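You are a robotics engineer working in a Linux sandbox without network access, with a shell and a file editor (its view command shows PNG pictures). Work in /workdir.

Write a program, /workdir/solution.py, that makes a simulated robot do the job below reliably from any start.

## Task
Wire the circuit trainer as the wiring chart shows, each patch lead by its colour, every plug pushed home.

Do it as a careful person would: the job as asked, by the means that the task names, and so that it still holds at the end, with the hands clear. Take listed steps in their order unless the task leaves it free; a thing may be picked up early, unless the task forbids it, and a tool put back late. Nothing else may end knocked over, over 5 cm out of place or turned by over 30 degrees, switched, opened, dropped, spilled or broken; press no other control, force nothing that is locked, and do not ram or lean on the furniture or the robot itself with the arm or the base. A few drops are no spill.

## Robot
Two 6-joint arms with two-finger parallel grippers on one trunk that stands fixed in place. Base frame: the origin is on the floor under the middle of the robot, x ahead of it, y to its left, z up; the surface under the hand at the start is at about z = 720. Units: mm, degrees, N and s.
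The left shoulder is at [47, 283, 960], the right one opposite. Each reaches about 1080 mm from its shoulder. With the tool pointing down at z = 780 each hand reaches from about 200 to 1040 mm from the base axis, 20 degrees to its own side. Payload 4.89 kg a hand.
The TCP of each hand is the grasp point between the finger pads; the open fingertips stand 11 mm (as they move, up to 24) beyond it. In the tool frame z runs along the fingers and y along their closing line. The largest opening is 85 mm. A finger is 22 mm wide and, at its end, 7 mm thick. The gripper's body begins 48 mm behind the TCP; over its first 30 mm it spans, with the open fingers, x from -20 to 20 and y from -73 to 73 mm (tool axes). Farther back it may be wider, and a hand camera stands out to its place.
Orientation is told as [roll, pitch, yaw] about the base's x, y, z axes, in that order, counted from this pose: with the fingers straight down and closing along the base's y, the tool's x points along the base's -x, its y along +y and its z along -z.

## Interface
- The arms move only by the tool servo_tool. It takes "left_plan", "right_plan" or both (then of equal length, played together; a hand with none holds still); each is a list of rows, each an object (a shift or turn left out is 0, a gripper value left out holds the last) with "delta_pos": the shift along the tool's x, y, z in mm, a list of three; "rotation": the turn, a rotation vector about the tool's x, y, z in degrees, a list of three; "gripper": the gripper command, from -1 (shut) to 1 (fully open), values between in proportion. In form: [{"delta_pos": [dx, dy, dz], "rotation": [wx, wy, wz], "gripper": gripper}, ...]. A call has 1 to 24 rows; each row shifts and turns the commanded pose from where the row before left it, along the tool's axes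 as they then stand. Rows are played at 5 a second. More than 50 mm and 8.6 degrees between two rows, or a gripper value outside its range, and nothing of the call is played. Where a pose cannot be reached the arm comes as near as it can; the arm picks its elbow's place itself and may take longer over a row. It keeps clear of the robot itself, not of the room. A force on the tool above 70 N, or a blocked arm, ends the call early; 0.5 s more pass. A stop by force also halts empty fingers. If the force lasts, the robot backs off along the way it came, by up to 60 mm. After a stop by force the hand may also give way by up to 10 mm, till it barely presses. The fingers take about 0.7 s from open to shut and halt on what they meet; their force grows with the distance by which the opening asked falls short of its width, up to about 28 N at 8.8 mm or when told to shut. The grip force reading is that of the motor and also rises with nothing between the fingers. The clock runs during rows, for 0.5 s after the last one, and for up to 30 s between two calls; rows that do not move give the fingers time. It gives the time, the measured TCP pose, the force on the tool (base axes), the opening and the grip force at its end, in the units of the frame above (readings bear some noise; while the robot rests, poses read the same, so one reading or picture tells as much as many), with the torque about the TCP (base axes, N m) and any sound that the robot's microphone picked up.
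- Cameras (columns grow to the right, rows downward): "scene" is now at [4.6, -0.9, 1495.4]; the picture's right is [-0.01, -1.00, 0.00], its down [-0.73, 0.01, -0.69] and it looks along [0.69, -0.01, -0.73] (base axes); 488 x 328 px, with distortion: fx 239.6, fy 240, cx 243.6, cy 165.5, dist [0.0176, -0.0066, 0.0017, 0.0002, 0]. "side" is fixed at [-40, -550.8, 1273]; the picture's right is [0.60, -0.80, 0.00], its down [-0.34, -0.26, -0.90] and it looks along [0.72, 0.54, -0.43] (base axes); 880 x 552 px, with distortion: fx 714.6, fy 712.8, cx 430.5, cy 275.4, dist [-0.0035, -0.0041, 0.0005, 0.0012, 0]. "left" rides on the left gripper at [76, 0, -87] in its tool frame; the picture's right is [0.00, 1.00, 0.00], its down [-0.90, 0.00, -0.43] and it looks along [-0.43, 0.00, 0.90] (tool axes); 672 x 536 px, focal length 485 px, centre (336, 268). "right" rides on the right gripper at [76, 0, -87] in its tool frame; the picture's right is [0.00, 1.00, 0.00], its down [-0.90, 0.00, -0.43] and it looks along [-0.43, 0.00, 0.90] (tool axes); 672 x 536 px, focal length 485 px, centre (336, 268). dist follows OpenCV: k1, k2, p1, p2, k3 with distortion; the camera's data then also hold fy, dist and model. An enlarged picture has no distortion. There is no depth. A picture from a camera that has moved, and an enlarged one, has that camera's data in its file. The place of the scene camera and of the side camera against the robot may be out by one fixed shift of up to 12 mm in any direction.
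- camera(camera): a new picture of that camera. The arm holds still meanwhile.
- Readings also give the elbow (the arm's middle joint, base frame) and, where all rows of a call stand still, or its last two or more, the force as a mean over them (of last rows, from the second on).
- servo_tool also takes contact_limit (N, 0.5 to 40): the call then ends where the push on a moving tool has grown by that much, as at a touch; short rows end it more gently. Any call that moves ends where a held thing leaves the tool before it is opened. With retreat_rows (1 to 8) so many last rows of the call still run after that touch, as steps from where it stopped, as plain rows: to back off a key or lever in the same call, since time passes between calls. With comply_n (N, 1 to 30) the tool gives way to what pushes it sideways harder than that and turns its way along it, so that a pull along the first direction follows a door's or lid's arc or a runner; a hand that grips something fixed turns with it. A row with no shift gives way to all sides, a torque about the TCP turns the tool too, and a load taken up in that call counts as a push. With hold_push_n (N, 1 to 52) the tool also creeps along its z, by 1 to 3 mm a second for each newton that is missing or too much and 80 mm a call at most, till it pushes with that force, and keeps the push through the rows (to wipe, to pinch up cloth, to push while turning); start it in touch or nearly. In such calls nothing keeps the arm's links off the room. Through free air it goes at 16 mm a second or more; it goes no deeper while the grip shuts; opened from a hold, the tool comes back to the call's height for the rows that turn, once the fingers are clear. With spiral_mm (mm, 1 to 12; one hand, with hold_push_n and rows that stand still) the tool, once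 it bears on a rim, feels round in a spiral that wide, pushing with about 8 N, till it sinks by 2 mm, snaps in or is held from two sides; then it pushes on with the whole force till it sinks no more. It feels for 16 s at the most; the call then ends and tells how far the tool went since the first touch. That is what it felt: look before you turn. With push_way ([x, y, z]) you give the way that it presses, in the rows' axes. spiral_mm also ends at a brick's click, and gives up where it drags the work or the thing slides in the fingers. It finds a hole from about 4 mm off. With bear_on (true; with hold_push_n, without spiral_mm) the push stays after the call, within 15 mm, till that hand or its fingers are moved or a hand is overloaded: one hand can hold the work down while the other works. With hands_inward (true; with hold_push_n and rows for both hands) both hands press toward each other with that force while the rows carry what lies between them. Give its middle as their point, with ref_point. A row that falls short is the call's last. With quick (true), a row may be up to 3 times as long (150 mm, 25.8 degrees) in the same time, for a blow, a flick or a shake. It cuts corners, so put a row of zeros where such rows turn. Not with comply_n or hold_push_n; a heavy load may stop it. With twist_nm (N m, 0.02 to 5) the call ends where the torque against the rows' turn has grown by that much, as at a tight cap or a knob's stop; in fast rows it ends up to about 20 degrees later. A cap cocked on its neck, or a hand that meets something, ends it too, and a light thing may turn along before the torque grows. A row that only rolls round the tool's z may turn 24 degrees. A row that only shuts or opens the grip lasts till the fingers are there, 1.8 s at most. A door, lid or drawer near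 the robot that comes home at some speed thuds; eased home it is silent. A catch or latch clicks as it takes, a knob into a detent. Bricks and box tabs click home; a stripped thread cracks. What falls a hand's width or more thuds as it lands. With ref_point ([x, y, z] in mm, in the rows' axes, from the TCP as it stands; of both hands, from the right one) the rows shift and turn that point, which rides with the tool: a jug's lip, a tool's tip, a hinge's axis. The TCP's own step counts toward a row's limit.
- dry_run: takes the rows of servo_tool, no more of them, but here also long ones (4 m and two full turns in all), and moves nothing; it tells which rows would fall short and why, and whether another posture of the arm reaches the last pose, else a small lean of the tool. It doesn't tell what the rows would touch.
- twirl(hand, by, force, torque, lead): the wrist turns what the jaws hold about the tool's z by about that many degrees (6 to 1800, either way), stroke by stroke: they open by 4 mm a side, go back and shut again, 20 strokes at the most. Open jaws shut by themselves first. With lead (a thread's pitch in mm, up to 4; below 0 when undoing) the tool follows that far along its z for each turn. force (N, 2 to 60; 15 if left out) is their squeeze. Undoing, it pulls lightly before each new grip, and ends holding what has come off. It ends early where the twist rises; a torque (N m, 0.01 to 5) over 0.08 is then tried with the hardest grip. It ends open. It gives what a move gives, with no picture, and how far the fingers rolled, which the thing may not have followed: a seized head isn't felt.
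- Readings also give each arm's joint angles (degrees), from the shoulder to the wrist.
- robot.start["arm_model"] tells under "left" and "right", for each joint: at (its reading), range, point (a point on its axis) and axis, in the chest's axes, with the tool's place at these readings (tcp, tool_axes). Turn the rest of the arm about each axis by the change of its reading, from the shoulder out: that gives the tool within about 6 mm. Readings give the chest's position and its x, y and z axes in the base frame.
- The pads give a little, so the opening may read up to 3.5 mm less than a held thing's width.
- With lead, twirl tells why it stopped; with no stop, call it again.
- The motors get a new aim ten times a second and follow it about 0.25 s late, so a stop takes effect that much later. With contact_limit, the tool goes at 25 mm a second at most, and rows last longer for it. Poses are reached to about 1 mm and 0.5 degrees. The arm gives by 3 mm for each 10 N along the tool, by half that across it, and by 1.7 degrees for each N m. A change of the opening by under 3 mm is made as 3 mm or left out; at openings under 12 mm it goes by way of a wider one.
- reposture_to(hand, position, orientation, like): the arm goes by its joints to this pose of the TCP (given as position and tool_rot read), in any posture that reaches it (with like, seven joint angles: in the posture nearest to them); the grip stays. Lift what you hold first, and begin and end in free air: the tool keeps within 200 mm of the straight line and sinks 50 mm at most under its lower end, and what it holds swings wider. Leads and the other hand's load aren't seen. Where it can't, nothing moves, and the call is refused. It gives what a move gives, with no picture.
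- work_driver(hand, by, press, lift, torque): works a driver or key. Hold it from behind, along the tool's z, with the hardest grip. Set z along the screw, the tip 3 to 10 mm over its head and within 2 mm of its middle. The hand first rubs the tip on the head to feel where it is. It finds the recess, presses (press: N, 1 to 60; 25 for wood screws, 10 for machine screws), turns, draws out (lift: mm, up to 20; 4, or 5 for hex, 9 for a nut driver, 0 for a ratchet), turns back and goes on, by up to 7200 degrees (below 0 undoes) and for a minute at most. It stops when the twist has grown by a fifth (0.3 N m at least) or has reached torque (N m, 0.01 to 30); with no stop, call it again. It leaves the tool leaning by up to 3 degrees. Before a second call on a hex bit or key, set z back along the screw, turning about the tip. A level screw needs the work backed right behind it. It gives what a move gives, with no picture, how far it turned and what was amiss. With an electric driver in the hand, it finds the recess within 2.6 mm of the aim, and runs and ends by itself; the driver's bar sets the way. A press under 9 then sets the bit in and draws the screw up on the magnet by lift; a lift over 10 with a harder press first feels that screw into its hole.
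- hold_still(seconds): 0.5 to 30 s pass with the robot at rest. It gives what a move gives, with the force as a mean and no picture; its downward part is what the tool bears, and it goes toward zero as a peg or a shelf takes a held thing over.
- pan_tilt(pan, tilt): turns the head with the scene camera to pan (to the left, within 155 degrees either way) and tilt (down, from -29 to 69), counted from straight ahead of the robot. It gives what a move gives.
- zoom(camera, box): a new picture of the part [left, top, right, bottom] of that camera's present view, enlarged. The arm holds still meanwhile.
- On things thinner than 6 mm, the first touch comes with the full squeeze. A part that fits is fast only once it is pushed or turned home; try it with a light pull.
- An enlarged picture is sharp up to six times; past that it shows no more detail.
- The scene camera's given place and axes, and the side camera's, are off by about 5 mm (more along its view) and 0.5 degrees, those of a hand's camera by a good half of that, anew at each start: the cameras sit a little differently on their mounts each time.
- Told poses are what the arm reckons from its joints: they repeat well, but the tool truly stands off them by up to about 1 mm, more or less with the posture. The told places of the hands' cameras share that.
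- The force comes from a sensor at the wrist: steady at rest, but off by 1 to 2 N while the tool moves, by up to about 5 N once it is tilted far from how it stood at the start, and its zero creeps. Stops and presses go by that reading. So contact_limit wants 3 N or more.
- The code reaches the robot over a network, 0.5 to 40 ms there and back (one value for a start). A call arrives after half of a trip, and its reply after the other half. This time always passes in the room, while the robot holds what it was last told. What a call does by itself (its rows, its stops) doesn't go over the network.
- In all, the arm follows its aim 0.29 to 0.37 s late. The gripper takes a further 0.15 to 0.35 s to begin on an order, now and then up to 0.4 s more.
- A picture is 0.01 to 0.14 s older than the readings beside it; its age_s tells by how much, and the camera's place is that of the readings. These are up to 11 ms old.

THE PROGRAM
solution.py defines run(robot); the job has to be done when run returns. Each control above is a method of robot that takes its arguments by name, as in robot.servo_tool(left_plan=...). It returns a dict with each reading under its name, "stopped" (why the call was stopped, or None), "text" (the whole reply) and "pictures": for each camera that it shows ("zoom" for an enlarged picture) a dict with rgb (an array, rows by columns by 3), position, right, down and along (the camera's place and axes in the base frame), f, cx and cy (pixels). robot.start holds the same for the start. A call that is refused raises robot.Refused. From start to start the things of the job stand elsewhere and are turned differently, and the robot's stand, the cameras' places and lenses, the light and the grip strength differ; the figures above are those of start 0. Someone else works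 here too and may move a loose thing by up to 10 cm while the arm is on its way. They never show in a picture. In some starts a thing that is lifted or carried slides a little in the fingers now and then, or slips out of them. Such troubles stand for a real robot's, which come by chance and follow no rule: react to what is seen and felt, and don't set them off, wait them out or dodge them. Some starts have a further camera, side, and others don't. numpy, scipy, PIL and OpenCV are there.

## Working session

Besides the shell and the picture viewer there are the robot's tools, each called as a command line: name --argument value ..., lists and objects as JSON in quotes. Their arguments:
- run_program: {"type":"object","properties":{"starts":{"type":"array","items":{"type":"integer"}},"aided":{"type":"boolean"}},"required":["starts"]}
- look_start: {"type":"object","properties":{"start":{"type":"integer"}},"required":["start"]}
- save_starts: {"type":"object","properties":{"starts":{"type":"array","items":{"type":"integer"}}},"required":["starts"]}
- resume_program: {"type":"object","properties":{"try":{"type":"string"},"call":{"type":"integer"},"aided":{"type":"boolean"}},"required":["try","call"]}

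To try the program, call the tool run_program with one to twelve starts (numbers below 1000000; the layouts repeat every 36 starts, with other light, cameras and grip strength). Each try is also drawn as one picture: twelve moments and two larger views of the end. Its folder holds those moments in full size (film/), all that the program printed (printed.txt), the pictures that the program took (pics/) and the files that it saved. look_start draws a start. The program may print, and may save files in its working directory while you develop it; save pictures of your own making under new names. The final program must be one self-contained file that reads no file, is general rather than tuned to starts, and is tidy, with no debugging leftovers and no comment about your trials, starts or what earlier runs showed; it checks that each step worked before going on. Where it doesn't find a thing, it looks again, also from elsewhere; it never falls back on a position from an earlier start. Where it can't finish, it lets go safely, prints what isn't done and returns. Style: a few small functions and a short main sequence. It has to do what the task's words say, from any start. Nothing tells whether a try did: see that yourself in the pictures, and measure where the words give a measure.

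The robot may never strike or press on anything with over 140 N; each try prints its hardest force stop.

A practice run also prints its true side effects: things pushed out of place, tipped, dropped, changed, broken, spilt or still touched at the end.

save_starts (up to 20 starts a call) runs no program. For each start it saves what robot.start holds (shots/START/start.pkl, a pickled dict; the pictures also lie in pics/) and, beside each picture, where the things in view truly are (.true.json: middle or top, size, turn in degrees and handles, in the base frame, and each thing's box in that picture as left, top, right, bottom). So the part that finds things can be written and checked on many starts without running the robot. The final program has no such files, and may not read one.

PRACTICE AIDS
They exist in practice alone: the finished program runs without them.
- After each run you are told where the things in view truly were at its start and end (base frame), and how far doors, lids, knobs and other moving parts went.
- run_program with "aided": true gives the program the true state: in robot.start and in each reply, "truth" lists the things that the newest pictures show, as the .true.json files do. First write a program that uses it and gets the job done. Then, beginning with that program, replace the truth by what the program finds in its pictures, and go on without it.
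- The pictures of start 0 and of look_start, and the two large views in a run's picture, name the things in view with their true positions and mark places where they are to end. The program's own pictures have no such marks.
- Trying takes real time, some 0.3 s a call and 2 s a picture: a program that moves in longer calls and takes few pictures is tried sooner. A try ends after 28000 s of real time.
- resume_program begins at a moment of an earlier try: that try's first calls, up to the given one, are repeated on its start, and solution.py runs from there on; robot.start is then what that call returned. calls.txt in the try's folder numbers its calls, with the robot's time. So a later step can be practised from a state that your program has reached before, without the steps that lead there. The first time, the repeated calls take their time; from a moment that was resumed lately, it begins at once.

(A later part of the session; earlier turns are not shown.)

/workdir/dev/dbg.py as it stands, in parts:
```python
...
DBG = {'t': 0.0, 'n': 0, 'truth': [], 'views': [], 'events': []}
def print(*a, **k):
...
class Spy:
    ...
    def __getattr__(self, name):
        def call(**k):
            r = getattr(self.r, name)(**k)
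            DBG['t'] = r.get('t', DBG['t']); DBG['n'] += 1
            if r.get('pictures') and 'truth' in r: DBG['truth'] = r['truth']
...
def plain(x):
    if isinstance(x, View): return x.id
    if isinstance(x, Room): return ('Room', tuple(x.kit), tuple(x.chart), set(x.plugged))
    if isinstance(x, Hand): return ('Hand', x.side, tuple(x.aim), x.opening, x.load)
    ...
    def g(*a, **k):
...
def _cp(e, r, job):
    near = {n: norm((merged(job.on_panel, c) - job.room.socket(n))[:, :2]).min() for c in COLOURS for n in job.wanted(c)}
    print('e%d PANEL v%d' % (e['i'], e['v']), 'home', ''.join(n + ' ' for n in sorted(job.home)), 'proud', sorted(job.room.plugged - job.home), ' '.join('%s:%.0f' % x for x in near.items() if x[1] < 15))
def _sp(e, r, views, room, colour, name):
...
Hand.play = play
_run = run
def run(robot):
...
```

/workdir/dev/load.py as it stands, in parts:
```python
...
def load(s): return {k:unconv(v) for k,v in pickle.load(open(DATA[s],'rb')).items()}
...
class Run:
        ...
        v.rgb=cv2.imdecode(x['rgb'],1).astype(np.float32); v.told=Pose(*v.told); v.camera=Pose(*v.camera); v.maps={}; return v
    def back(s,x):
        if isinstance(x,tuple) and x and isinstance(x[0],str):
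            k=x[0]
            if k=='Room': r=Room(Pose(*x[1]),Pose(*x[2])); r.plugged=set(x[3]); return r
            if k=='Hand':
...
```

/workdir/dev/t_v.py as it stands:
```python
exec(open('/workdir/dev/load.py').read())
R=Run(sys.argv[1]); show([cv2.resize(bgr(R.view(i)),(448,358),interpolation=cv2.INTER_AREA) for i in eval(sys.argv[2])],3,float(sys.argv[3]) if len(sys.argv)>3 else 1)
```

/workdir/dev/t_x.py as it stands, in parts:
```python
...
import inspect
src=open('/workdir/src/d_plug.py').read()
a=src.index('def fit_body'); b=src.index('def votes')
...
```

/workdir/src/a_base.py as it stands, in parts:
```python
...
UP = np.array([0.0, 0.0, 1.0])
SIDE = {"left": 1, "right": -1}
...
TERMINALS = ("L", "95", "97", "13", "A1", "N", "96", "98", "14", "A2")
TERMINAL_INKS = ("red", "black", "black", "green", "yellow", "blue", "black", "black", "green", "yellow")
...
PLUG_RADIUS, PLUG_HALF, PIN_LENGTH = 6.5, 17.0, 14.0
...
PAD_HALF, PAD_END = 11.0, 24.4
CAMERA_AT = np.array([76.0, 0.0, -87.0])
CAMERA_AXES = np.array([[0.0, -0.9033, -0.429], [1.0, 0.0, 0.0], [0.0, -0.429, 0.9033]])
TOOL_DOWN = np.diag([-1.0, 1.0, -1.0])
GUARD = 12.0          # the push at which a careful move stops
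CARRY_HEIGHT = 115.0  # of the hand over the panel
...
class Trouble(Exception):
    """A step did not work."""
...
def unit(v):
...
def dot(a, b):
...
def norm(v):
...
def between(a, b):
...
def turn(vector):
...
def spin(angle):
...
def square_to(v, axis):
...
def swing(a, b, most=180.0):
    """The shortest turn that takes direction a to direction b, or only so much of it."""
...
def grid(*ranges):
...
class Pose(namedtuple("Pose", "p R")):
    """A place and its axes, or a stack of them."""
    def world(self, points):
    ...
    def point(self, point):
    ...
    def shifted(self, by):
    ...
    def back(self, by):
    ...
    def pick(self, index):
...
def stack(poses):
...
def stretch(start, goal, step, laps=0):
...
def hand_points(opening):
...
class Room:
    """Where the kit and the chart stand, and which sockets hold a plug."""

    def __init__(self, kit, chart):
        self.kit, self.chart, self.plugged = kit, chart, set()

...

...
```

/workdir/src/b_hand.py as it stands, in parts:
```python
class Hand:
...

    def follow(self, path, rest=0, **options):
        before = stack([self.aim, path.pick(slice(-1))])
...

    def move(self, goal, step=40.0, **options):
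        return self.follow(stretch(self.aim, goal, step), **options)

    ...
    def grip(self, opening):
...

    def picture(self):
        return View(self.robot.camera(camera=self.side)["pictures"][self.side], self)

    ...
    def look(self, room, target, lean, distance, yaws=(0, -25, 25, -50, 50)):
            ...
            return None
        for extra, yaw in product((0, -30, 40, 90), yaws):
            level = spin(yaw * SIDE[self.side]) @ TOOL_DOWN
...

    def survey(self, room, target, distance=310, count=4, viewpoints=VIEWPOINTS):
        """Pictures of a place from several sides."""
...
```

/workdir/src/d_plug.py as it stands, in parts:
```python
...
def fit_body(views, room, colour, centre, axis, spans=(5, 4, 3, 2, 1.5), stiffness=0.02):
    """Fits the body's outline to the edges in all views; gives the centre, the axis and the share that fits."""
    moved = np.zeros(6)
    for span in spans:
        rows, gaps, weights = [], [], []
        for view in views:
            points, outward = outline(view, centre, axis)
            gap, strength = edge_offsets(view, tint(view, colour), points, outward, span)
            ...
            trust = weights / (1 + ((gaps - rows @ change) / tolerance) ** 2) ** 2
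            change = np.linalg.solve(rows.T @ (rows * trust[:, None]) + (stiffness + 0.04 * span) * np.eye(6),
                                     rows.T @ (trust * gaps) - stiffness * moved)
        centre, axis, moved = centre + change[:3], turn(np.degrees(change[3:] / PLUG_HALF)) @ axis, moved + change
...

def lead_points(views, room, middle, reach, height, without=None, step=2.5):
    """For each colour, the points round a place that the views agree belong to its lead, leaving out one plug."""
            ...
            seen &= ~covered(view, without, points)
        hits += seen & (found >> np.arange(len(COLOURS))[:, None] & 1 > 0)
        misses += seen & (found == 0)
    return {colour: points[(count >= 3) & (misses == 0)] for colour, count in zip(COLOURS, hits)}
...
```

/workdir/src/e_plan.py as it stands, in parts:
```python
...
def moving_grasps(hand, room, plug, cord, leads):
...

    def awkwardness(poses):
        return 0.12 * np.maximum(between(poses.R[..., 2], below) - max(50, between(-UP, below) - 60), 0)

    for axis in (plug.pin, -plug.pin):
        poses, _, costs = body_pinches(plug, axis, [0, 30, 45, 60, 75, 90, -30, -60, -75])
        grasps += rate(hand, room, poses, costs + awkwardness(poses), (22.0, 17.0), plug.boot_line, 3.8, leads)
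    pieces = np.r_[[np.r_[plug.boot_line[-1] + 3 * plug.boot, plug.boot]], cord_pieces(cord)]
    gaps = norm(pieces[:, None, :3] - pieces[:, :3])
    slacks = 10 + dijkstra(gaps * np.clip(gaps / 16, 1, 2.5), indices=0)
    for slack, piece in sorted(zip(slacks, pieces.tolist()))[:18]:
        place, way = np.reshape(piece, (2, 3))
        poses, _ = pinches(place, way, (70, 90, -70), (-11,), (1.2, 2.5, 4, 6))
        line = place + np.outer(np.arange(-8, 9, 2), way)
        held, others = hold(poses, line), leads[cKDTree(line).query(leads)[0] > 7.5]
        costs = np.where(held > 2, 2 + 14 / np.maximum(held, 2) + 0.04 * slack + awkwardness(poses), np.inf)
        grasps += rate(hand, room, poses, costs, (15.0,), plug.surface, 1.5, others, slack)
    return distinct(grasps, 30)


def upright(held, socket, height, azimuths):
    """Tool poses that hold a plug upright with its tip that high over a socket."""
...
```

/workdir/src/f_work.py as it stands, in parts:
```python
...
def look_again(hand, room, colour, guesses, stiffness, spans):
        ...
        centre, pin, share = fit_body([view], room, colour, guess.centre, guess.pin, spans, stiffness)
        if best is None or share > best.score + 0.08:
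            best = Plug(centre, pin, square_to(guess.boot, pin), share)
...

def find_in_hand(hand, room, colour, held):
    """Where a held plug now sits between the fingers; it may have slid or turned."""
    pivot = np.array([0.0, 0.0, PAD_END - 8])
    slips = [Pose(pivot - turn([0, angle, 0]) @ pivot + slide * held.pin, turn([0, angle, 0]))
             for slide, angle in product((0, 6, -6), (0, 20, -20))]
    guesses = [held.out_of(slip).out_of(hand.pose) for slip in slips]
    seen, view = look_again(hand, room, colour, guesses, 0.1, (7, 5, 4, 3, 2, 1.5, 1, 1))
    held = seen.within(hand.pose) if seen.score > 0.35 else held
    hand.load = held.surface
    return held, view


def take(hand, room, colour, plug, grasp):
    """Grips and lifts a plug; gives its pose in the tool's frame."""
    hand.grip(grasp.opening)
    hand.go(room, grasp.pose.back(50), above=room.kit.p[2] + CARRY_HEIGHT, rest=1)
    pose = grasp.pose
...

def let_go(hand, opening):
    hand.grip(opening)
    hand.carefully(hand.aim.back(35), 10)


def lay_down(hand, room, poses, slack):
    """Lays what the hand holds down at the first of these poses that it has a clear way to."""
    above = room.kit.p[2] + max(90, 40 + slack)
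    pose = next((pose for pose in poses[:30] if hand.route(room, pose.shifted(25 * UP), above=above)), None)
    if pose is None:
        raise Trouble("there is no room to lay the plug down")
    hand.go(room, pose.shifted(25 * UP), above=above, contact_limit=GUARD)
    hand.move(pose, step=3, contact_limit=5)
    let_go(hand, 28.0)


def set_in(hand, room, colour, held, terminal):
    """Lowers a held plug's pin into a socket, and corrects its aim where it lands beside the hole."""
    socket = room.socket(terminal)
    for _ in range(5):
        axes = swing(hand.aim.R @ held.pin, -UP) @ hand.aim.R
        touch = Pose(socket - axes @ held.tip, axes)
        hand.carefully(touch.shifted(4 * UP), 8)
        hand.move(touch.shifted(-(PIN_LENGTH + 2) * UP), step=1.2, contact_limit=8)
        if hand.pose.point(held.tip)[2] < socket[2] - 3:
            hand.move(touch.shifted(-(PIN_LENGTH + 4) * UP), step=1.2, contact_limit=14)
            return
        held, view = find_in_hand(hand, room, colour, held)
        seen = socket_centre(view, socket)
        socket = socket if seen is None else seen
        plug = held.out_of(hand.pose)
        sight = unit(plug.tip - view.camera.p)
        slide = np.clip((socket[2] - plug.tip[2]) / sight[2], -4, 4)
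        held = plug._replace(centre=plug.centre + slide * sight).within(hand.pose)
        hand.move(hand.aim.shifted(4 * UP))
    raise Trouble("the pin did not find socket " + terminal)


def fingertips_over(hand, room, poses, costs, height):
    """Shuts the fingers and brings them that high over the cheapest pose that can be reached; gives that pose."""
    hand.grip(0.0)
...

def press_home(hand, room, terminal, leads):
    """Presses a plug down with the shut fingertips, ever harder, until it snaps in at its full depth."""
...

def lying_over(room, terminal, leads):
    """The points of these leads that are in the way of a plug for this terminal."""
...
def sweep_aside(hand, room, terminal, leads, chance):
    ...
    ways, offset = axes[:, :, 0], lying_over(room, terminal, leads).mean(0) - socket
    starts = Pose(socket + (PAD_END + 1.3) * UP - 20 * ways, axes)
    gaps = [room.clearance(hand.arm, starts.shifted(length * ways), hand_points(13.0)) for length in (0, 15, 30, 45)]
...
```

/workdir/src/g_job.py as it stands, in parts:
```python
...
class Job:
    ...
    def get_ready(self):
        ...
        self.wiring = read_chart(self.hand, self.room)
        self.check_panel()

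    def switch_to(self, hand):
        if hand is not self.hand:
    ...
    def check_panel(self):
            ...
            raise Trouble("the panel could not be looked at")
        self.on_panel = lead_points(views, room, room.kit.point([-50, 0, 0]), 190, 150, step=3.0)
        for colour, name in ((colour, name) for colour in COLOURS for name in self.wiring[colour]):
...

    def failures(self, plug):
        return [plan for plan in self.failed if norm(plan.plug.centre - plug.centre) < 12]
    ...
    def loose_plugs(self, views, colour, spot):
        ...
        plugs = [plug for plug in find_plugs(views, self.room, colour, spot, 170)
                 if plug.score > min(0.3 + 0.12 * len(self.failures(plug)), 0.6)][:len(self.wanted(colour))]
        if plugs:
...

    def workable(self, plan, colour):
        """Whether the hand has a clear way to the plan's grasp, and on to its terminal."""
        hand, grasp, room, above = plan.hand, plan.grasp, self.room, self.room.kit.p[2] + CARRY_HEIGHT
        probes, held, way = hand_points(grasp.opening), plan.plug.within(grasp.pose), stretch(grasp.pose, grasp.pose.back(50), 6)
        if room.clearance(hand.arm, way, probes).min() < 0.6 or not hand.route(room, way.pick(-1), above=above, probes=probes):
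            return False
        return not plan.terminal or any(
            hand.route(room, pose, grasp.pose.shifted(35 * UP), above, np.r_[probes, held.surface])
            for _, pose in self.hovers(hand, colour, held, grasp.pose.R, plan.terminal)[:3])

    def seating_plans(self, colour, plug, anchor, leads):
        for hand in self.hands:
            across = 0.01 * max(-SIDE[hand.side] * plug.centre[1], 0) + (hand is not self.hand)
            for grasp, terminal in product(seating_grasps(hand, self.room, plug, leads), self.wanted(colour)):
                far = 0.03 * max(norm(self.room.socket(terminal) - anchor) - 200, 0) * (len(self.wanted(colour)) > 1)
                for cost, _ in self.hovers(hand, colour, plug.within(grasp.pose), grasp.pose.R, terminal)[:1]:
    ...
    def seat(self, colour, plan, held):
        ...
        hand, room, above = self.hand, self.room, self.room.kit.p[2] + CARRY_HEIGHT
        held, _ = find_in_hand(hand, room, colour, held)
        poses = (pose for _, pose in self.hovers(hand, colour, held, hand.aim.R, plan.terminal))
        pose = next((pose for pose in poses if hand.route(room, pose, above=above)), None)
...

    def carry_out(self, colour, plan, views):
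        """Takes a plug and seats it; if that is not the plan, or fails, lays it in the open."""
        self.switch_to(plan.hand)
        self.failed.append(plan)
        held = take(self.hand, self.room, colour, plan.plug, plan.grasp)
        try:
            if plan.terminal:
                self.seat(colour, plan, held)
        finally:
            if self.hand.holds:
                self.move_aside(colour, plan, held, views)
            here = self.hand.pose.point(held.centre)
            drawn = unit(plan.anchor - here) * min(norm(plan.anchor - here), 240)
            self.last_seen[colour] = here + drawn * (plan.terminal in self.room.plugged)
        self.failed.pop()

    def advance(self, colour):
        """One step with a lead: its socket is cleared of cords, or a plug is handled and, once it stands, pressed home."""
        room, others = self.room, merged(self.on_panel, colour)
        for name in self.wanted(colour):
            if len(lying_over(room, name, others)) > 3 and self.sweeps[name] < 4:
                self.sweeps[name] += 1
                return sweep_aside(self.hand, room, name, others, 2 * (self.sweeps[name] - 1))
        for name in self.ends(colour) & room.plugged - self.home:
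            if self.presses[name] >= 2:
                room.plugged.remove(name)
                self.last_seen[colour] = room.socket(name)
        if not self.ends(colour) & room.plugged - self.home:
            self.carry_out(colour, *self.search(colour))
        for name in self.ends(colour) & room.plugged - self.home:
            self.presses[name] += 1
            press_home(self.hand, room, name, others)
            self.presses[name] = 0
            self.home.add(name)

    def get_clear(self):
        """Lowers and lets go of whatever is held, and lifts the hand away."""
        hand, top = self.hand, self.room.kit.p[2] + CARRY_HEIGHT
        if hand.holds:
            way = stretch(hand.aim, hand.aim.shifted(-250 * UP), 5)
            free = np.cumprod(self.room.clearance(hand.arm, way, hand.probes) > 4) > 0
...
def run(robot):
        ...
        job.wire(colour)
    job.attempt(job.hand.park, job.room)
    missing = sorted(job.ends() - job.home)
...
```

View /workdir/dev/a.png

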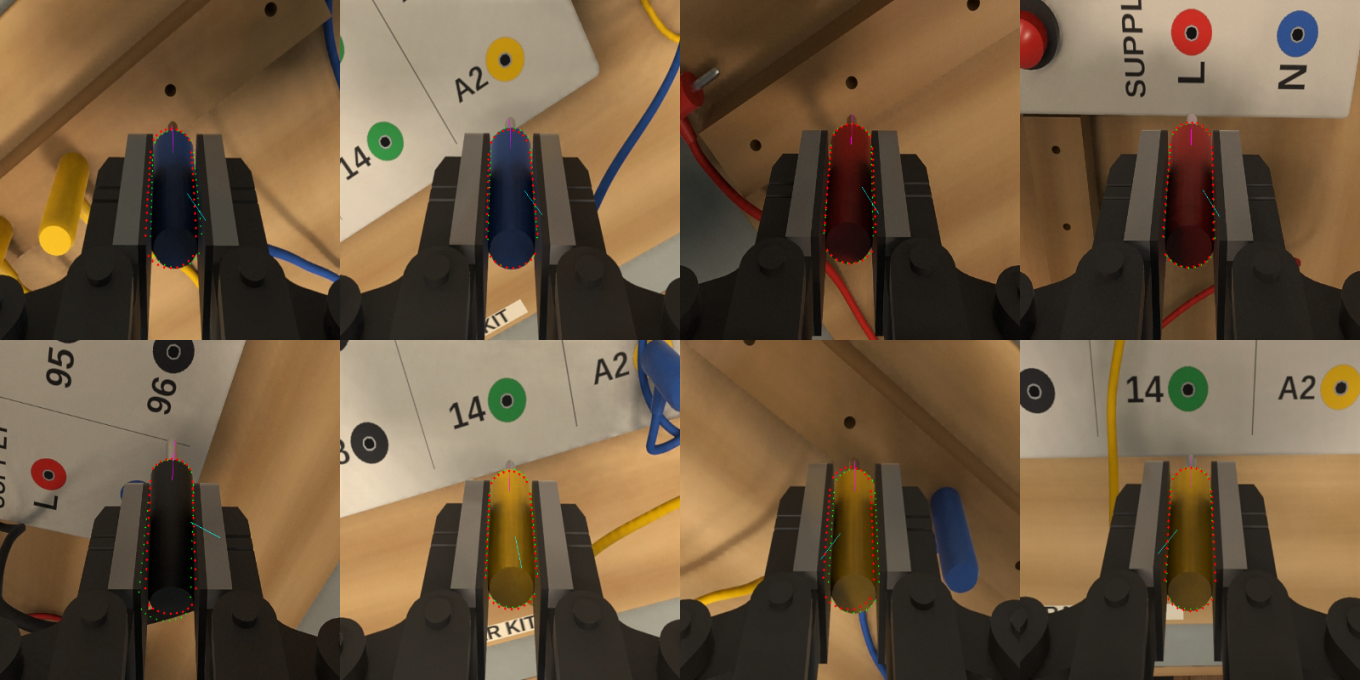

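```bash
cd /workdir; cp -r src dev/src_v2; cat > /tmp/ed.py <<'E'
import re
def sub(f,a,b):
    s=open('/workdir/src/'+f).read()
    assert s.count(a)==1,(f,s.count(a),a[:70])
    open('/workdir/src/'+f,'w').write(s.replace(a,b))
def block(f,start,end,new):
    s=open('/workdir/src/'+f).read()
    assert s.count(start)==1,(f,s.count(start),start)
    a=s.index(start); b=s.index(end,a+1) if end else len(s)
    open('/workdir/src/'+f,'w').write(s[:a]+new+s[b:])
E
cp /tmp/ed.py dev/ed.py; cat > /tmp/e1.py <<'E'
exec(open('/workdir/dev/ed.py').read())
sub('a_base.py','''    """Where the kit and the chart stand, and which sockets hold a plug."""''','''    """Where the kit and the chart stand, what is printed on the panel and which sockets hold a plug."""''')
sub('a_base.py','self.kit, self.chart, self.plugged = kit, chart, set()','self.kit, self.chart, self.prints, self.plugged = kit, chart, {}, set()')
block('b_hand.py','    def follow(','    def move(','''    def rows(self, path):
        before = stack([self.aim, path.pick(slice(-1))])
        shifts = np.einsum("nji,nj->ni", before.R, path.p - before.p)
        turns = Rotation.from_matrix(np.swapaxes(before.R, 1, 2) @ path.R).as_rotvec(degrees=True)
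        return [{"delta_pos": shift.tolist(), "rotation": rotation.tolist()} for shift, rotation in zip(shifts, turns)]

    def reaches(self, path):
        """Whether the robot, which also keeps clear of itself, could follow a path."""
        rows = self.rows(path.pick(np.unique(np.linspace(0, len(path.p) - 1, 24).astype(int))))
        return "every row is in reach" in self.robot.dry_run(**{self.side + "_plan": rows})["text"]

    def follow(self, path, rest=0, **options):
        rows, self.aim = self.rows(path), path.pick(-1)
        return self.play(rows + [{}] * rest, **options)

''')
block('b_hand.py','    def go(','    def picture(','''    def way(self, room, goals, above=0.0):
        """A path to the first of these poses that the hand can get to, or None."""
        paths = (self.route(room, goal, above=above) for goal in goals)
        return next((path for path in paths if path and self.reaches(path)), None)

    def go(self, path, **options):
        """Follows a path and comes to rest in free air."""
        if path is None:
            raise Trouble("there is no clear way for the %s hand" % self.side)
        stopped = self.follow(path, rest=2, **options)
        self.aim = self.pose
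        if stopped or norm(self.aim.p - path.p[-1]) > 15:
            raise Trouble("the %s hand did not arrive (%s)" % (self.side, stopped or "out of reach"))

    def park(self, room):
        if norm(self.aim.p - self.rest.p) > 15:
            self.go(self.way(room, [self.rest]))

''')
block('b_hand.py','        for extra, yaw in product((0, -30','    def survey(','''        extras, yaws = grid([0, -30, 40, 90], yaws).T
        level = spin(yaws * SIDE[self.side]) @ TOOL_DOWN
        axes = swing(level @ CAMERA_AXES[:, 2], along) @ level
        goals = Pose(target - np.outer(distance + extras, along) - axes @ CAMERA_AT, axes)
        path = self.way(room, map(goals.pick, np.flatnonzero(room.clearance(self.arm, goals, self.probes) > 25)))
        if path is None:
            return None
        self.go(path)
        return self.picture()

''')
# perception
sub('d_plug.py','''    """Fits the body's outline to the edges in all views; gives the centre, the axis and the share that fits."""
    moved = np.zeros(6)
''','''    """Fits the body's outline to the edges in all views; gives the centre, the axis and the share that fits.

    The stiffness, a number or a matrix over shifts and turns, holds the fit to its first guess.
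    """
    moved, stiffness = np.zeros(6), np.dot(stiffness, np.eye(6))
''')
sub('d_plug.py','''(stiffness + 0.04 * span) * np.eye(6),
                                     rows.T @ (trust * gaps) - stiffness * moved)''','''stiffness + 0.04 * span * np.eye(6),
                                     rows.T @ (trust * gaps) - stiffness @ moved)''')
sub('d_plug.py','def lead_points(','''def printed_places(views, room):
    """For each lead's colour, the places where the bare panel looks like it."""
    face, places = room.kit.world(grid(np.arange(-90, 90), np.arange(-160, 160), [0])), {}
    for colour in COLOURS:
        images = [likeness(view, colour, view.scale(room.kit.p)) for view in views]
        places[colour] = cKDTree(face[votes(views, room, images, face)[0] > 0.25])
    return places


def lead_points(''')
sub('d_plug.py','''        hits += seen & (found >> np.arange(len(COLOURS))[:, None] & 1 > 0)
''','''        rays = points - view.camera.p
        behind = view.camera.p + rays * (room.kit.p[2] - view.camera.p[2]) / rays[:, 2:]
        for bit, colour in enumerate(COLOURS):
            hits[bit] += seen & (found >> bit & 1 > 0) & (room.prints[colour].query(behind, distance_upper_bound=3)[0] > 2.5)
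''')
# planning
block('e_plan.py','    def awkwardness(','    return distinct(grasps, 30)','''    def awkwardness(poses):
        return 0.12 * np.maximum(between(poses.R[..., 2], below) - max(50, between(-UP, below) - 60), 0)

    for axis in (plug.pin, -plug.pin):
        poses, _, costs = body_pinches(plug, axis, [0, 30, 45, 60, 75, 90, -30, -60, -75])
        costs += awkwardness(poses) + 6 * np.maximum(-poses.R[:, :, 2] @ plug.boot - 0.6, 0)
        grasps += rate(hand, room, poses, costs, (22.0, 17.0), plug.boot_line, 3.8, leads)
    pieces = np.r_[[np.r_[plug.boot_line[-1] + 3 * plug.boot, plug.boot]], cord_pieces(cord)]
    gaps = norm(pieces[:, None, :3] - pieces[:, :3])
    slacks = 10 + dijkstra(gaps * np.clip(gaps / 20, 1, 2), indices=0)
    for slack, piece in sorted(zip(slacks, pieces.tolist())):
        if slack > 220 or slack > 60 and len(grasps) > 600:
            break
        place, way = np.reshape(piece, (2, 3))
        poses = stack([pinches(place, axis, (90, 65, -65, 40, -40), (-11, -4), (1.2, 2.5, 4, 7))[0] for axis in (way, -way)])
        line = place + np.outer(np.arange(-8, 9, 2), way)
        held, others = hold(poses, line), leads[cKDTree(line).query(leads)[0] > 7.5]
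        costs = np.where(held > 2, 2 + 14 / np.maximum(held, 2) + 0.04 * slack + awkwardness(poses), np.inf)
        grasps += rate(hand, room, poses, costs, (15.0,), plug.surface, 1.5, others, slack)
''')
# handling
sub('f_work.py','share > best.score + 0.08','share > best.score + 0.12')
block('f_work.py','def find_in_hand(','def take(','''def find_in_hand(hand, room, colour, held):
    """Where a held plug now sits. It may slide along itself or turn between the pads, and hardly moves otherwise."""
    closing, pivot = np.array([0.0, 1.0, 0.0]), np.array([0.0, 0.0, PAD_END - 8])
    held = held._replace(centre=held.centre * (1 - closing), pin=square_to(held.pin, closing))
    ways = np.kron(np.eye(2), hand.pose.R @ np.c_[np.cross(closing, held.pin), closing, held.pin])
    stiffness = ways @ np.diag([0.15, 0.3, 0.02, 1.0, 0.1, 0.1]) @ ways.T
    slips = [Pose(pivot - turn(angle * closing) @ pivot + slide * held.pin, turn(angle * closing))
             for slide, angle in product((0, 6, -6), (0, 20, -20))]
    guesses = [held.out_of(slip).out_of(hand.pose) for slip in slips]
    seen, view = look_again(hand, room, colour, guesses, stiffness, (7, 5, 4, 3, 2, 1.5, 1, 1))
    held = seen.within(hand.pose) if seen.score > 0.35 else held
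    hand.load = held.surface
    return held, view


''')
sub('f_work.py','hand.go(room, grasp.pose.back(50), above=room.kit.p[2] + CARRY_HEIGHT, rest=1)','hand.go(hand.way(room, [grasp.pose.back(50)], room.kit.p[2] + CARRY_HEIGHT))')
block('f_work.py','def let_go(','def press_home(','''def let_go(hand, opening):
    hand.grip(opening)
    hand.carefully(hand.aim.back(35), 10)


def lay_down(hand, room, poses, slack):
    """Lays what the hand holds down at the first of these poses that it has a clear way to."""
    above = room.kit.p[2] + max(90, 40 + slack)
    hand.go(hand.way(room, [pose.shifted(25 * UP) for pose in poses[:30]], above), contact_limit=GUARD)
    hand.move(hand.aim.shifted(-25 * UP), step=3, contact_limit=5)
    let_go(hand, 28.0)
    hand.carefully(hand.aim.shifted(50 * UP), 10)


def set_in(hand, room, colour, held, terminal):
    """Lowers a held plug's pin into a socket, and corrects its aim where it lands beside the hole."""
    socket = room.socket(terminal)

    def depth():
        return socket[2] - hand.pose.point(held.tip)[2]

    for _ in range(5):
        axes = swing(hand.aim.R @ held.pin, -UP) @ hand.aim.R
        touch = Pose(socket - axes @ held.tip, axes)
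        hand.carefully(touch.shifted(4 * UP), 8)
        hand.move(touch.shifted(-(PIN_LENGTH + 2) * UP), step=1.2, contact_limit=8)
        if depth() > 3:
            hand.move(touch.shifted(-(PIN_LENGTH + 4) * UP), step=1.2, contact_limit=16)
        if depth() < 8.5:
            held, view = find_in_hand(hand, room, colour, held)
        if depth() > 3.2:
            return
        seen, plug = socket_centre(view, socket), held.out_of(hand.pose)
        socket, sight = socket if seen is None else seen, unit(plug.tip - view.camera.p)
        held = plug._replace(centre=plug.centre + np.clip(depth() / sight[2], -4, 4) * sight).within(hand.pose)
        hand.go(stretch(hand.aim, hand.aim.shifted(8 * UP), 4))
    raise Trouble("the pin did not find socket " + terminal)


def fingertips_over(hand, room, poses, costs, height):
    """Shuts the fingers and brings them that high over the cheapest pose that can be reached; gives that pose."""
    hand.grip(0.0)
    goals = [poses.pick(index).shifted(height * UP) for index in np.argsort(costs) if np.isfinite(costs[index])]
    path = hand.way(room, goals, poses.p[0, 2] + height)
    hand.go(path, contact_limit=GUARD)
    return path.pick(-1).shifted(-height * UP)


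''')
block('f_work.py','def lying_over(','    starts = Pose(','''def sweep_aside(hand, room, terminal, cord, leads, chance):
    """Pushes a cord that lies over a socket aside with the shut fingertips."""
    socket, axes = room.socket(terminal), spin(AZIMUTHS) @ TOOL_DOWN
    ways, offset = axes[:, :, 0], cord.mean(0) - socket
''')
# job
sub('g_job.py','''        self.check_panel()

    def switch_to''','''        self.check_panel()

    def switch_to''')
block('g_job.py','        self.on_panel = lead_points(','    def failures(','''        room.prints = room.prints or printed_places(views, room)
        self.on_panel = lead_points(views, room, room.kit.point([-50, 0, 0]), 190, 150, step=3.0)
        for colour, name in ((colour, name) for colour in COLOURS for name in self.wiring[colour]):
            filled, plug = standing_plug(views, room, colour, name)
            offset = plug.centre - room.socket(name) - PLUG_HALF * UP
            if filled < 0.5:
                room.plugged.discard(name)
            elif filled > 0.85 and plug.score > 0.62 and norm(offset[:2]) < 2.5 and offset[2] < PIN_LENGTH - 1.5:
                room.plugged.add(name)
                if offset[2] > 4.5:
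                    self.home.discard(name)
        self.home &= room.plugged

    def covering(self, colour, name):
        """The points of other leads that lie over a terminal. On a disc of its own colour a cord only shows at the rim."""
        socket, ink = self.room.socket(name), TERMINAL_INKS[TERMINALS.index(name)]
        return np.concatenate([points[(norm((points - socket)[:, :2]) < 7 + 7 * (lead == ink)) & (points[:, 2] < socket[2] + 45)]
                               for lead, points in self.on_panel.items() if lead != colour])

''')
sub('g_job.py','len(self.failures(plug)), 0.6)','len(self.failures(plug)), 0.5)')
block('g_job.py','    def workable(','    def seating_plans(','''    def workable(self, plan, colour):
        """Whether the hand has a clear way to the plan's grasp, and on to its terminal."""
        hand, grasp, room, above = plan.hand, plan.grasp, self.room, self.room.kit.p[2] + CARRY_HEIGHT
        probes, held, ready = hand_points(grasp.opening), plan.plug.within(grasp.pose), grasp.pose.back(50)
        closing_in = stretch(ready, grasp.pose, 6)
        path = room.clearance(hand.arm, closing_in, probes).min() > 0.6 and hand.route(room, ready, above=above, probes=probes)
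        if not path:
            return False
        if plan.terminal and not any(hand.route(room, pose, grasp.pose.shifted(35 * UP), above, np.r_[probes, held.surface])
                                     for _, pose in self.hovers(hand, colour, held, grasp.pose.R, plan.terminal)[:3]):
            return False
        self.switch_to(hand)
        return hand.reaches(stack([path, grasp.pose]))

''')
block('g_job.py','        poses = (pose for _, pose in self.hovers(','        held, _ = find_in_hand(hand, room, colour, held)\n        set_in','''        poses = [pose for _, pose in self.hovers(hand, colour, held, hand.aim.R, plan.terminal)]
        hand.go(hand.way(room, poses, above), contact_limit=GUARD)
''')
block('g_job.py','    def carry_out(','    def get_clear(','''    def carry_out(self, colour, plan, views):
        """Takes a plug and seats it; if that is not the plan, or fails, lays it in the open."""
        self.failed.append(plan)
        held = take(self.hand, self.room, colour, plan.plug, plan.grasp)
        other_end = self.home & self.ends(colour)
        self.home -= other_end  # it has to be pressed again if the carrying goes wrong
        try:
            if plan.terminal:
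                self.seat(colour, plan, held)
        finally:
            if self.hand.holds:
                self.move_aside(colour, plan, held, views)
            here = self.hand.pose.point(held.centre)
            drawn = unit(plan.anchor - here) * min(norm(plan.anchor - here), 240)
            self.last_seen[colour] = here + drawn * (plan.terminal in self.room.plugged)
        self.home |= other_end
        self.failed.pop()

    def unpressed(self, colour):
        return self.ends(colour) & self.room.plugged - self.home

    def advance(self, colour):
        """One step with a lead: its sockets are cleared of cords, or a plug is set in and pressed home."""
        room, others = self.room, merged(self.on_panel, colour)
        for name in self.wanted(colour):
            if len(self.covering(colour, name)) > 2 and self.sweeps[name] < 3:
                self.sweeps[name] += 1
                return sweep_aside(self.hand, room, name, self.covering(colour, name), others, 2 * (self.sweeps[name] - 1))
        for name in self.unpressed(colour):
            if self.presses[name] >= 2:
                room.plugged.remove(name)
                self.last_seen[colour], self.sweeps[name] = room.socket(name), 0
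        for _ in range(3):
            if not self.unpressed(colour):
                self.carry_out(colour, *self.search(colour))
        for name in self.unpressed(colour):
            self.presses[name] += 1
            press_home(self.hand, room, name, others)
            self.presses[name] = 0
            self.home.add(name)

''')
sub('g_job.py','self.attempt(job.hand.park' if 0 else 'job.attempt(job.hand.park, job.room)','job.attempt(job.hand.park, job.room)')
E
python /tmp/e1.py && grep -n "hand.go\|\.go(" src/*.py; grep -n "every row" -r runs/*/printed.txt | head -3 | cut -c1-250
```

```text
src/b_hand.py:102:            self.go(self.way(room, [self.rest]))
src/b_hand.py:128:        self.go(path)
src/f_work.py:35:    hand.go(hand.way(room, [grasp.pose.back(50)], room.kit.p[2] + CARRY_HEIGHT))
src/f_work.py:67:    hand.go(hand.way(room, [pose.shifted(25 * UP) for pose in poses[:30]], above), contact_limit=GUARD)
src/f_work.py:94:        hand.go(stretch(hand.aim, hand.aim.shifted(8 * UP), 4))
src/f_work.py:103:    hand.go(path, contact_limit=GUARD)
src/g_job.py:153:        hand.go(hand.way(room, poses, above), contact_limit=GUARD)
runs/012_start30/printed.txt:1:every row is in reach
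```

```bash
cd /workdir; cat > dev/t_x.py <<'E'
exec(open('/workdir/dev/load.py').read())
class H:
    def __init__(s,v): s.v=v; s.pose=v.tool
    def close_up(s,*a): return s.v
worst=[]
for name in ('014_start2','014_start3'):
  R=Run(name)
  for e in R.events:
    if e['name']!='look_again' or 'out' not in e or e['args'][4]!=0.1: continue
    hand,room,colour,guesses=R.back(e['args'][:4]); seen,vi=R.back(e['out']); v=R.view(vi); g=guesses[0]; T=v.tool
    tr=[t['centre'] for t in v.truth if t['name']==colour+' patch plug']
    h=g.within(T); 
    if e['i'] in (300,): continue
    r,_=find_in_hand(H(v),room,colour,h); w=r.out_of(T)
    err=min(((w.centre+7*w.pin-t)@T.R for t in tr),key=norm)
    out=[]
    piv=np.array([0,0,16.])
    for sl,an in ((5,0),(-5,0),(0,15),(0,-15)):
        h2=r.out_of(Pose(piv-turn([0,an,0])@piv+sl*r.pin,turn([0,an,0])))
        r2,_=find_in_hand(H(v),room,colour,h2); d=r2.tip-r.tip
        out.append('%.1f/%.1f'%(norm(np.cross(d,r.pin)),d@r.pin))
    print(e['i'],colour[:3],'lean %d'%np.degrees(np.arctan2(h.pin[0],h.pin[2])),(r.centre-h.centre).round(1),'a%.0f s%.2f'%(between(r.pin,h.pin),r.score),err.round(0),*out)
E
python dev/t_x.py | awk 'NR%2==1'
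```

```text
109 bla lean 60 [ 1.1 -0.5  0.8] a0 s0.74 [-0. -0.  1.] 0.0/0.0 0.4/-0.0 2.5/-0.3 8.9/-1.4
112 bla lean 59 [-0.2  0.3  0.1] a1 s0.92 [-1. -0.  1.] 0.1/0.0 0.3/-0.0 6.0/-0.6 9.5/-1.7
264 yel lean 0 [ 0.3 -0.2 -2.9] a8 s0.50 [-0. -0. -1.] 0.4/0.3 0.9/-0.6 2.3/0.2 4.6/0.7
318 yel lean 28 [-0.3  0.1 -0.4] a1 s0.77 [1. 1. 1.] 0.1/0.1 0.0/-0.1 11.2/-3.2 2.5/0.7
395 red lean 45 [-0.4  0.6  1.2] a6 s0.93 [-0. -1.  1.] 0.7/-0.0 0.3/0.0 2.4/0.3 10.3/0.4
398 red lean 48 [-0.6 -0.2  0.1] a1 s0.95 [-0. -0.  0.] 1.2/0.2 0.5/0.1 10.2/-1.0 7.9/0.5
414 blu lean 58 [-0.4  0.4  0.2] a1 s0.83 [-0.  1.  1.] 0.2/-0.0 0.7/-0.1 6.6/-0.8 9.3/-1.5
492 blu lean 45 [0.4 0.2 0.1] a0 s1.00 [ 0. -0.  1.] 0.1/0.0 0.7/-0.1 10.9/-1.2 9.7/0.1
542 bla lean 45 [-0.3 -0.2  0.9] a4 s1.00 [-0.  0.  2.] 0.2/0.1 0.3/0.0 11.5/-0.8 9.8/0.3
744 red lean 30 [-0.2 -0.3  0.4] a2 s0.75 [-0.  0.  1.] 0.3/0.2 0.2/-0.0 10.2/-2.7 2.1/0.3
747 red lean 28 [-0.1 -0.2  0.1] a1 s0.58 [-0. -0.  1.] 0.4/0.3 0.1/-0.1 1.1/0.2 1.3/-0.4
60 blu lean -1 [0.1 0.1 0. ] a2 s0.58 [0. 1. 1.] 0.2/0.8 0.3/-0.8 0.5/-0.7 0.3/0.2
91 blu lean 44 [-0.4  0.3 -0. ] a0 s0.75 [-0. -1.  0.] 0.7/0.1 0.1/-0.0 8.7/-0.6 7.5/0.1
135 bla lean 15 [ 0.  -0.2 -0. ] a0 s0.62 [-0.  0.  0.] 0.1/0.3 0.1/-0.3 0.8/-0.2 0.7/0.0
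165 bla lean 45 [-0.6  0.2  1. ] a6 s0.94 [0. 0. 0.] 0.0/0.2 1.1/-0.1 28.0/-10.6 10.4/0.5
202 yel lean 0 [-0.2  0.3 -0.8] a1 s0.49 [-0.  1.  1.] 0.3/1.0 0.3/-1.0 0.4/-0.3 0.2/-0.4
299 red lean 0 [-0.  -0.3  0. ] a0 s0.58 [-1. -1.  1.] 0.3/0.9 0.3/-0.9 0.4/-0.5 0.3/-0.1
317 red lean 59 [-0.2 -0.2 -0.2] a1 s0.96 [0. 0. 0.] 0.2/0.0 0.3/-0.0 7.0/-0.1 10.4/-1.2
635 yel lean 58 [-0.1  0.9 -0.1] a7 s0.59 [0. 2. 0.] 1.1/0.1 15.8/-3.5 27.3/-8.0 5.4/0.1
```

```bash
cd /workdir; cat > dev/t_x.py <<'E'
exec(open('/workdir/dev/load.py').read())
class H:
    def __init__(s,v): s.v=v; s.pose=v.tool
    def close_up(s,*a): return s.v
def pivot_of(held):
    line=held.centre+np.outer(np.arange(-17,17),held.pin)
    return line[np.argmax(np.minimum(PAD_HALF-np.abs(line[:,0]),PAD_END-line[:,2]))]
def fih(hand, room, colour, held, K, spans, angles,stop,gain):
    closing = np.array([0.0, 1.0, 0.0])
    held = held._replace(centre=held.centre * (1 - closing), pin=square_to(held.pin, closing))
    pivot=pivot_of(held); arm=(pivot-held.centre)@held.pin/PLUG_HALF
    ways = np.kron(np.eye(2), hand.pose.R @ np.c_[np.cross(closing, held.pin), closing, held.pin])
    ways[:,0]+=arm*ways[:,4]
    stiffness = ways @ np.diag(K) @ ways.T
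    best=None
    for slide,angle in product((0,6,-6),angles):
        g=held.out_of(Pose(pivot - turn(angle * closing) @ pivot + slide * held.pin, turn(angle * closing))).out_of(hand.pose)
        c,p,s=fit_body([hand.v],room,colour,g.centre,g.pin,spans,stiffness)
        if best is None or s>best.score+gain: best=Plug(c,p,square_to(g.boot,p),s)
        if best.score>stop: break
    return best.within(hand.pose)
cases=[]
for name in ('014_start2','014_start3'):
  R=Run(name)
  for e in R.events:
    if e['name']!='look_again' or 'out' not in e or e['args'][4]!=0.1 or e['i']==300: continue
    hand,room,colour,guesses=R.back(e['args'][:4]); seen,vi=R.back(e['out']); v=R.view(vi)
    cases.append((v,room,colour,guesses[0].within(v.tool),[t['centre'] for t in v.truth if t['name']==colour+' patch plug']))
cases=cases[::2]
A=(7,5,4,3,2,1.5,1,1); B=(7,5,3,2,1.5,1,1,1,1,1,1,1,1,1)
for K,spans,angles,stop,gain in (([.3,.3,.02,1,.1,.1],A,(0,20,-20),.65,.12),([.3,.3,.02,1,.02,.1],A,(0,20,-20),.65,.12),([.3,.3,.02,1,.02,.1],B,(0,20,-20),.65,.12),([.3,.3,.02,1,.005,.1],B,(0,20,-20),.65,.12),([.3,.3,.02,1,.02,.1],B,(0,15,-15),.9,.12)):
    E=[];D=[];an0=[];t0=time.time()
    for v,room,colour,h,tr in cases:
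        r=fih(H(v),room,colour,h,K,spans,angles,stop,gain); w=r.out_of(v.tool); an0.append(between(r.pin,h.pin))
        E.append(min(norm(w.centre+7*w.pin-t) for t in tr)); piv=pivot_of(r); d=[]
        for sl,an in ((5,0),(-5,0),(0,15),(0,-15)):
            h2=r.out_of(Pose(piv-turn([0,an,0])@piv+sl*r.pin,turn([0,an,0])))
            d.append(norm(np.cross(fih(H(v),room,colour,h2,K,spans,angles,stop,gain).tip-r.tip,r.pin)))
        D.append(d)
    print(K[4],len(spans),stop,'err',np.mean(E).round(2),np.max(E).round(1),'med',np.median(D,0).round(1),'p90',np.percentile(D,90,0).round(1),'ang',np.round(an0).astype(int),'%.0fs'%(time.time()-t0))
E
python dev/t_x.py
```

```text
0.1 8 0.65 err 1.31 2.8 med [0.3 0.3 6.2 4.6] p90 [3.  1.  8.5 9.5] ang [1 1 8 1 4 2 1 1 2 2 1 2 0 0 4 1 0 1 7] 4s
0.02 8 0.65 err 1.58 4.2 med [0.2 0.3 1.6 2.3] p90 [2.3 1.  6.7 7.9] ang [ 1  1 10  1  8  4  2  3  5  2  1  2  1  0  9  1  0  1  7] 2s
0.02 14 0.65 err 1.69 4.4 med [0.2 0.3 1.4 1.6] p90 [2.4 1.1 6.9 8. ] ang [ 1  1 10  1  8  4  3  2  6  2  1  2  1  0  8  1  0  1 10] 4s
0.005 14 0.65 err 1.79 4.8 med [0.3 0.4 0.4 1. ] p90 [2.  1.  4.9 7.2] ang [ 2  1 10  1  9  4  3  3  8  2  1  2  1  0 10  1  0  1 11] 4s
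0.02 14 0.9 err 1.69 4.4 med [0.2 0.3 1.4 1.2] p90 [2.4 1.1 6.8 6.2] ang [ 1  1 10  1  8  4  3  2  6  2  1  2  1  0  8  1  0  1 10] 6s
```

```bash
cd /workdir; cat > /tmp/e2.py <<'E'
exec(open('/workdir/dev/ed.py').read())
block('f_work.py','    closing, pivot = np.array(','    slips = [','''    closing = np.array([0.0, 1.0, 0.0])
    held = held._replace(centre=held.centre * (1 - closing), pin=square_to(held.pin, closing))
    pivot = max(held.spine, key=lambda point: min(PAD_HALF - abs(point[0]), PAD_END - point[2]))
    ways = np.kron(np.eye(2), hand.pose.R @ np.c_[np.cross(closing, held.pin), closing, held.pin])
    ways[:, 0] += ways[:, 4] * ((pivot - held.centre) @ held.pin) / PLUG_HALF
    stiffness = ways @ np.diag([0.3, 0.3, 0.02, 1.0, 0.04, 0.1]) @ ways.T
''')
E
python /tmp/e2.py
python - <<'E'
s=open('/workdir/dev/dbg.py').read()
s=s.replace("return ('Room', tuple(x.kit), tuple(x.chart), set(x.plugged))","return ('Room', tuple(x.kit), tuple(x.chart), set(x.plugged), x.prints)")
s=s.replace("""near = {n: norm((merged(job.on_panel, c) - job.room.socket(n))[:, :2]).min() for c in COLOURS for n in job.wanted(c)}""","""near = {n: len(job.covering(c, n)) for c in COLOURS for n in job.wanted(c)}""")
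s=s.replace("""'proud', sorted(job.room.plugged - job.home), ' '.join('%s:%.0f' % x for x in near.items() if x[1] < 15))""","""''.join('PROUD ' + n for n in job.room.plugged - job.home), ' '.join('cov %s:%d' % x for x in near.items() if x[1]))""")
s=s.replace("_run = run","""_go = Hand.go
def go(self, path, **k):
    _go(self, path, **k)
    d = self.aim.p - path.p[-1]
    if norm(d) > 1.5: print('    drift', d.round(1))
Hand.go = go
_reaches = Hand.reaches
def reaches(self, path):
    r = _reaches(self, path)
    if not r: print('    dry:', DBG['text'][:200].replace('\\n', ' '))
    return r
Hand.reaches = reaches
_run = run""")
s=s.replace("DBG['n'] += 1","DBG['n'] += 1; DBG['text'] = r['text']")
open('/workdir/dev/dbg.py','w').write(s)
s=open('/workdir/dev/load.py').read()
s=s.replace("r.plugged=set(x[3]); return r","r.plugged=set(x[3]); r.prints=x[4] if len(x)>4 else s.prints(r); return r")
s=s.replace("    def back(s,x):","""    def prints(s,r):
        if 'p' not in s.cache:
            e=[e for e in s.events if e['name']=='check_panel'][0]; s.cache['p']=printed_places([s.view(e['v']+k) for k in range(4)],r)
        return s.cache['p']
    def back(s,x):""")
open('/workdir/dev/load.py','w').write(s)
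E
cat > dev/t_x.py <<'E'
exec(open('/workdir/dev/load.py').read())
ims=[]
for name in ('014_start2','014_start3'):
  R=Run(name); last=None
  for e in R.events:
    if e['name']!='check_panel': continue
    job=R.back(e['args'])[0]; views=[R.view(e['v']+k) for k in range(4)]; room=job.room
    job.on_panel=lead_points(views,room,room.kit.point([-50,0,0]),190,150,step=3.0)
    st={}
    for c in COLOURS:
        for n in job.wiring[c]:
            f,p=standing_plug(views,room,c,n); off=p.centre-room.socket(n)-17*UP
            if f>0.85 and p.score>0.62 and norm(off[:2])<2.5: st[n]='+'
            elif not f<0.5: st[n]='?%.2f/%.2f'%(f,p.score)
    cov={n:len(job.covering(c,n)) for c in COLOURS for n in job.wiring[c] if n not in st}
    line=' '.join(k+v for k,v in st.items())+'  cov '+' '.join('%s:%d'%x for x in cov.items() if x[1])
    if line!=last: print(name[-1],e['i'],e['v'],line)
    last=line
E
time python dev/t_x.py
```

```text
2 0 14   cov 
2 114 89 96+  cov 
2 267 235 96+ 14?0.76/0.52  cov A2:22
2 290 248 96+  cov 
2 322 269 96+ 14+  cov 
2 400 308 95+ 96+ 14+  cov 
2 417 319 95+ 96+ 14+ A2+  cov 
2 496 399 95+ 96?0.79/0.75 14+ N+ A2+  cov 
2 516 418 95+ 96+ 14+ N+ A2+  cov 
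2 529 426 95+ 96?0.61/0.72 14+ N+ A2+  cov 
2 546 437 95+ 13+ 96+ 14+ N+ A2+  cov 
2 749 649 L+ 95+ 13+ 96+ 14+ N+ A2+  cov 
3 0 14   cov 
3 63 45   cov A1:1
3 77 54   cov A1:18
3 94 65 A2+  cov A1:14
3 108 75 A2+  cov A1:11
3 122 84 A2+  cov A1:8
3 139 95 96+ A2+  cov L:1 A1:13
3 152 103 96+ A2+  cov A1:11
3 169 114 13+ 96+ A2+  cov A1:10
3 178 118 13+ 96+ A2+  cov A1:13
3 187 122 13+ 96+ A2+  cov A1:11
3 206 136 13+ 96+ 14+ A2+  cov A1:14
3 216 140 13+ 96+ 14+ A2+  cov A1:11
3 226 144 13+ 96+ 14+ A2+  cov A1:8
3 236 148 13+ 96+ 14+ A2+  cov A1:6
3 246 152 13+ 96+ 14+ A2+  cov A1:4
3 266 160 13+ 96+ 14+ A2+  cov A1:5
3 276 164 13+ 96+ 14+ A2+  cov A1:4
3 286 168 13+ 96+ 14+ A2+  cov A1:5
3 303 179 L+ 13+ 96+ 14+ A2+  cov A1:3
3 320 190 L+ 95+ 13+ 96+ 14+ A2+  cov A1:1
3 329 194 L+ 95+ 13+ 96+ 14+ A2+  cov 
3 639 390 L+ 95+ 13+ 96+ A1+ 14+ A2+  cov 
real	1m57.350s
user	2m52.691s
sys	0m2.387s
```

```bash
cd /workdir; grep -A26 "e261 PLAN" runs/014_start2/dbg.txt | cut -c1-150; python dev/t_v.py 014_start2 "(232,233,234,235,236,237)" 0.9
```

```text
1013.0 #595 e261 PLAN r yellow 56,-240,-9 -> 14 lean 0 cost 1.0/0.7 tilt 2
1026.1 #599     look e262 v232 [0.9 0.1 0.5] ang 2 s0.89 err 2
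1031.1 #601       force [-2.   1.8  0. ] z -49.1 w 12.9
1033.1 #603     look e263 v233 [-0.5  1.3 -0.4] ang 0 s0.52 err 1
1047.1 #606     look e264 v234 [-2.6 -0.1  3.4] ang 3 s0.62 err 7
1053.7 #609   set in 14 looks 0 depth 4.3 boot -8,6,-0
1058.4 #612       force [-0.1 -0.3 -1.1] z 24.9 w 0.0
1064.1 #615 Trying again: the plug did not go home in socket 14
1080.3 #626       stand L fill 0.22 s0.51 [-0.8  1.2 -2.8]
1080.3 #626       stand 96 fill 1.00 s0.83 [ 0.2  0.5 -2.6]
1080.3 #626       stand 14 fill 0.75 s0.51 [-0.4  1.9  0.9]
1080.3 #626 e267 PANEL v235 home 96  proud ['14', 'A1', 'L', 'N'] 95:1 A2:1
1083.5 #627       force [ 0.4 -1.1 -1.1] z 190.8 w 0.0
1102.3 #630 Trying again: the plug did not go home in socket 14
1114.7 #641       stand L fill 0.22 s0.52 [-0.8  1.2 -2.7]
1114.7 #641       stand 96 fill 1.00 s0.76 [ 0.3  0.6 -2.5]
1114.7 #641       stand 14 fill 0.75 s0.51 [-0.3  1.9  1.1]
1114.7 #641       stand N fill 0.16 s0.53 [ 0.4  1.3 -3.1]
1114.7 #641 e276 PANEL v239 home 96  proud ['14', 'L', 'N'] 95:1 A2:1
1123.5 #649 e285 yellow v243+4 @-62,-60 -62,-56,7 pin 7,-7,-1 s0.68 err 2
1123.5 #649 e287 PLAN r yellow -62,-56,7 -> None lean 75 cost 9.8/1.8 tilt 16
1132.9 #652     look e288 v247 [ 0.9 -0.2  0.5] ang 1 s0.75 err 2
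1137.8 #654       force [-1.3  0.2  0.3] z -27.3 w 12.5
1154.5 #658   laid at -166,-185,-13 tilt 21
1167.7 #669       stand L fill 0.27 s0.50 [-0.9  1.2 -3.1]
1167.7 #669       stand 96 fill 1.00 s0.72 [ 0.1  0.4 -2.7]
1167.7 #669       stand N fill 0.15 s0.53 [ 0.2  1.3 -3.5]
```

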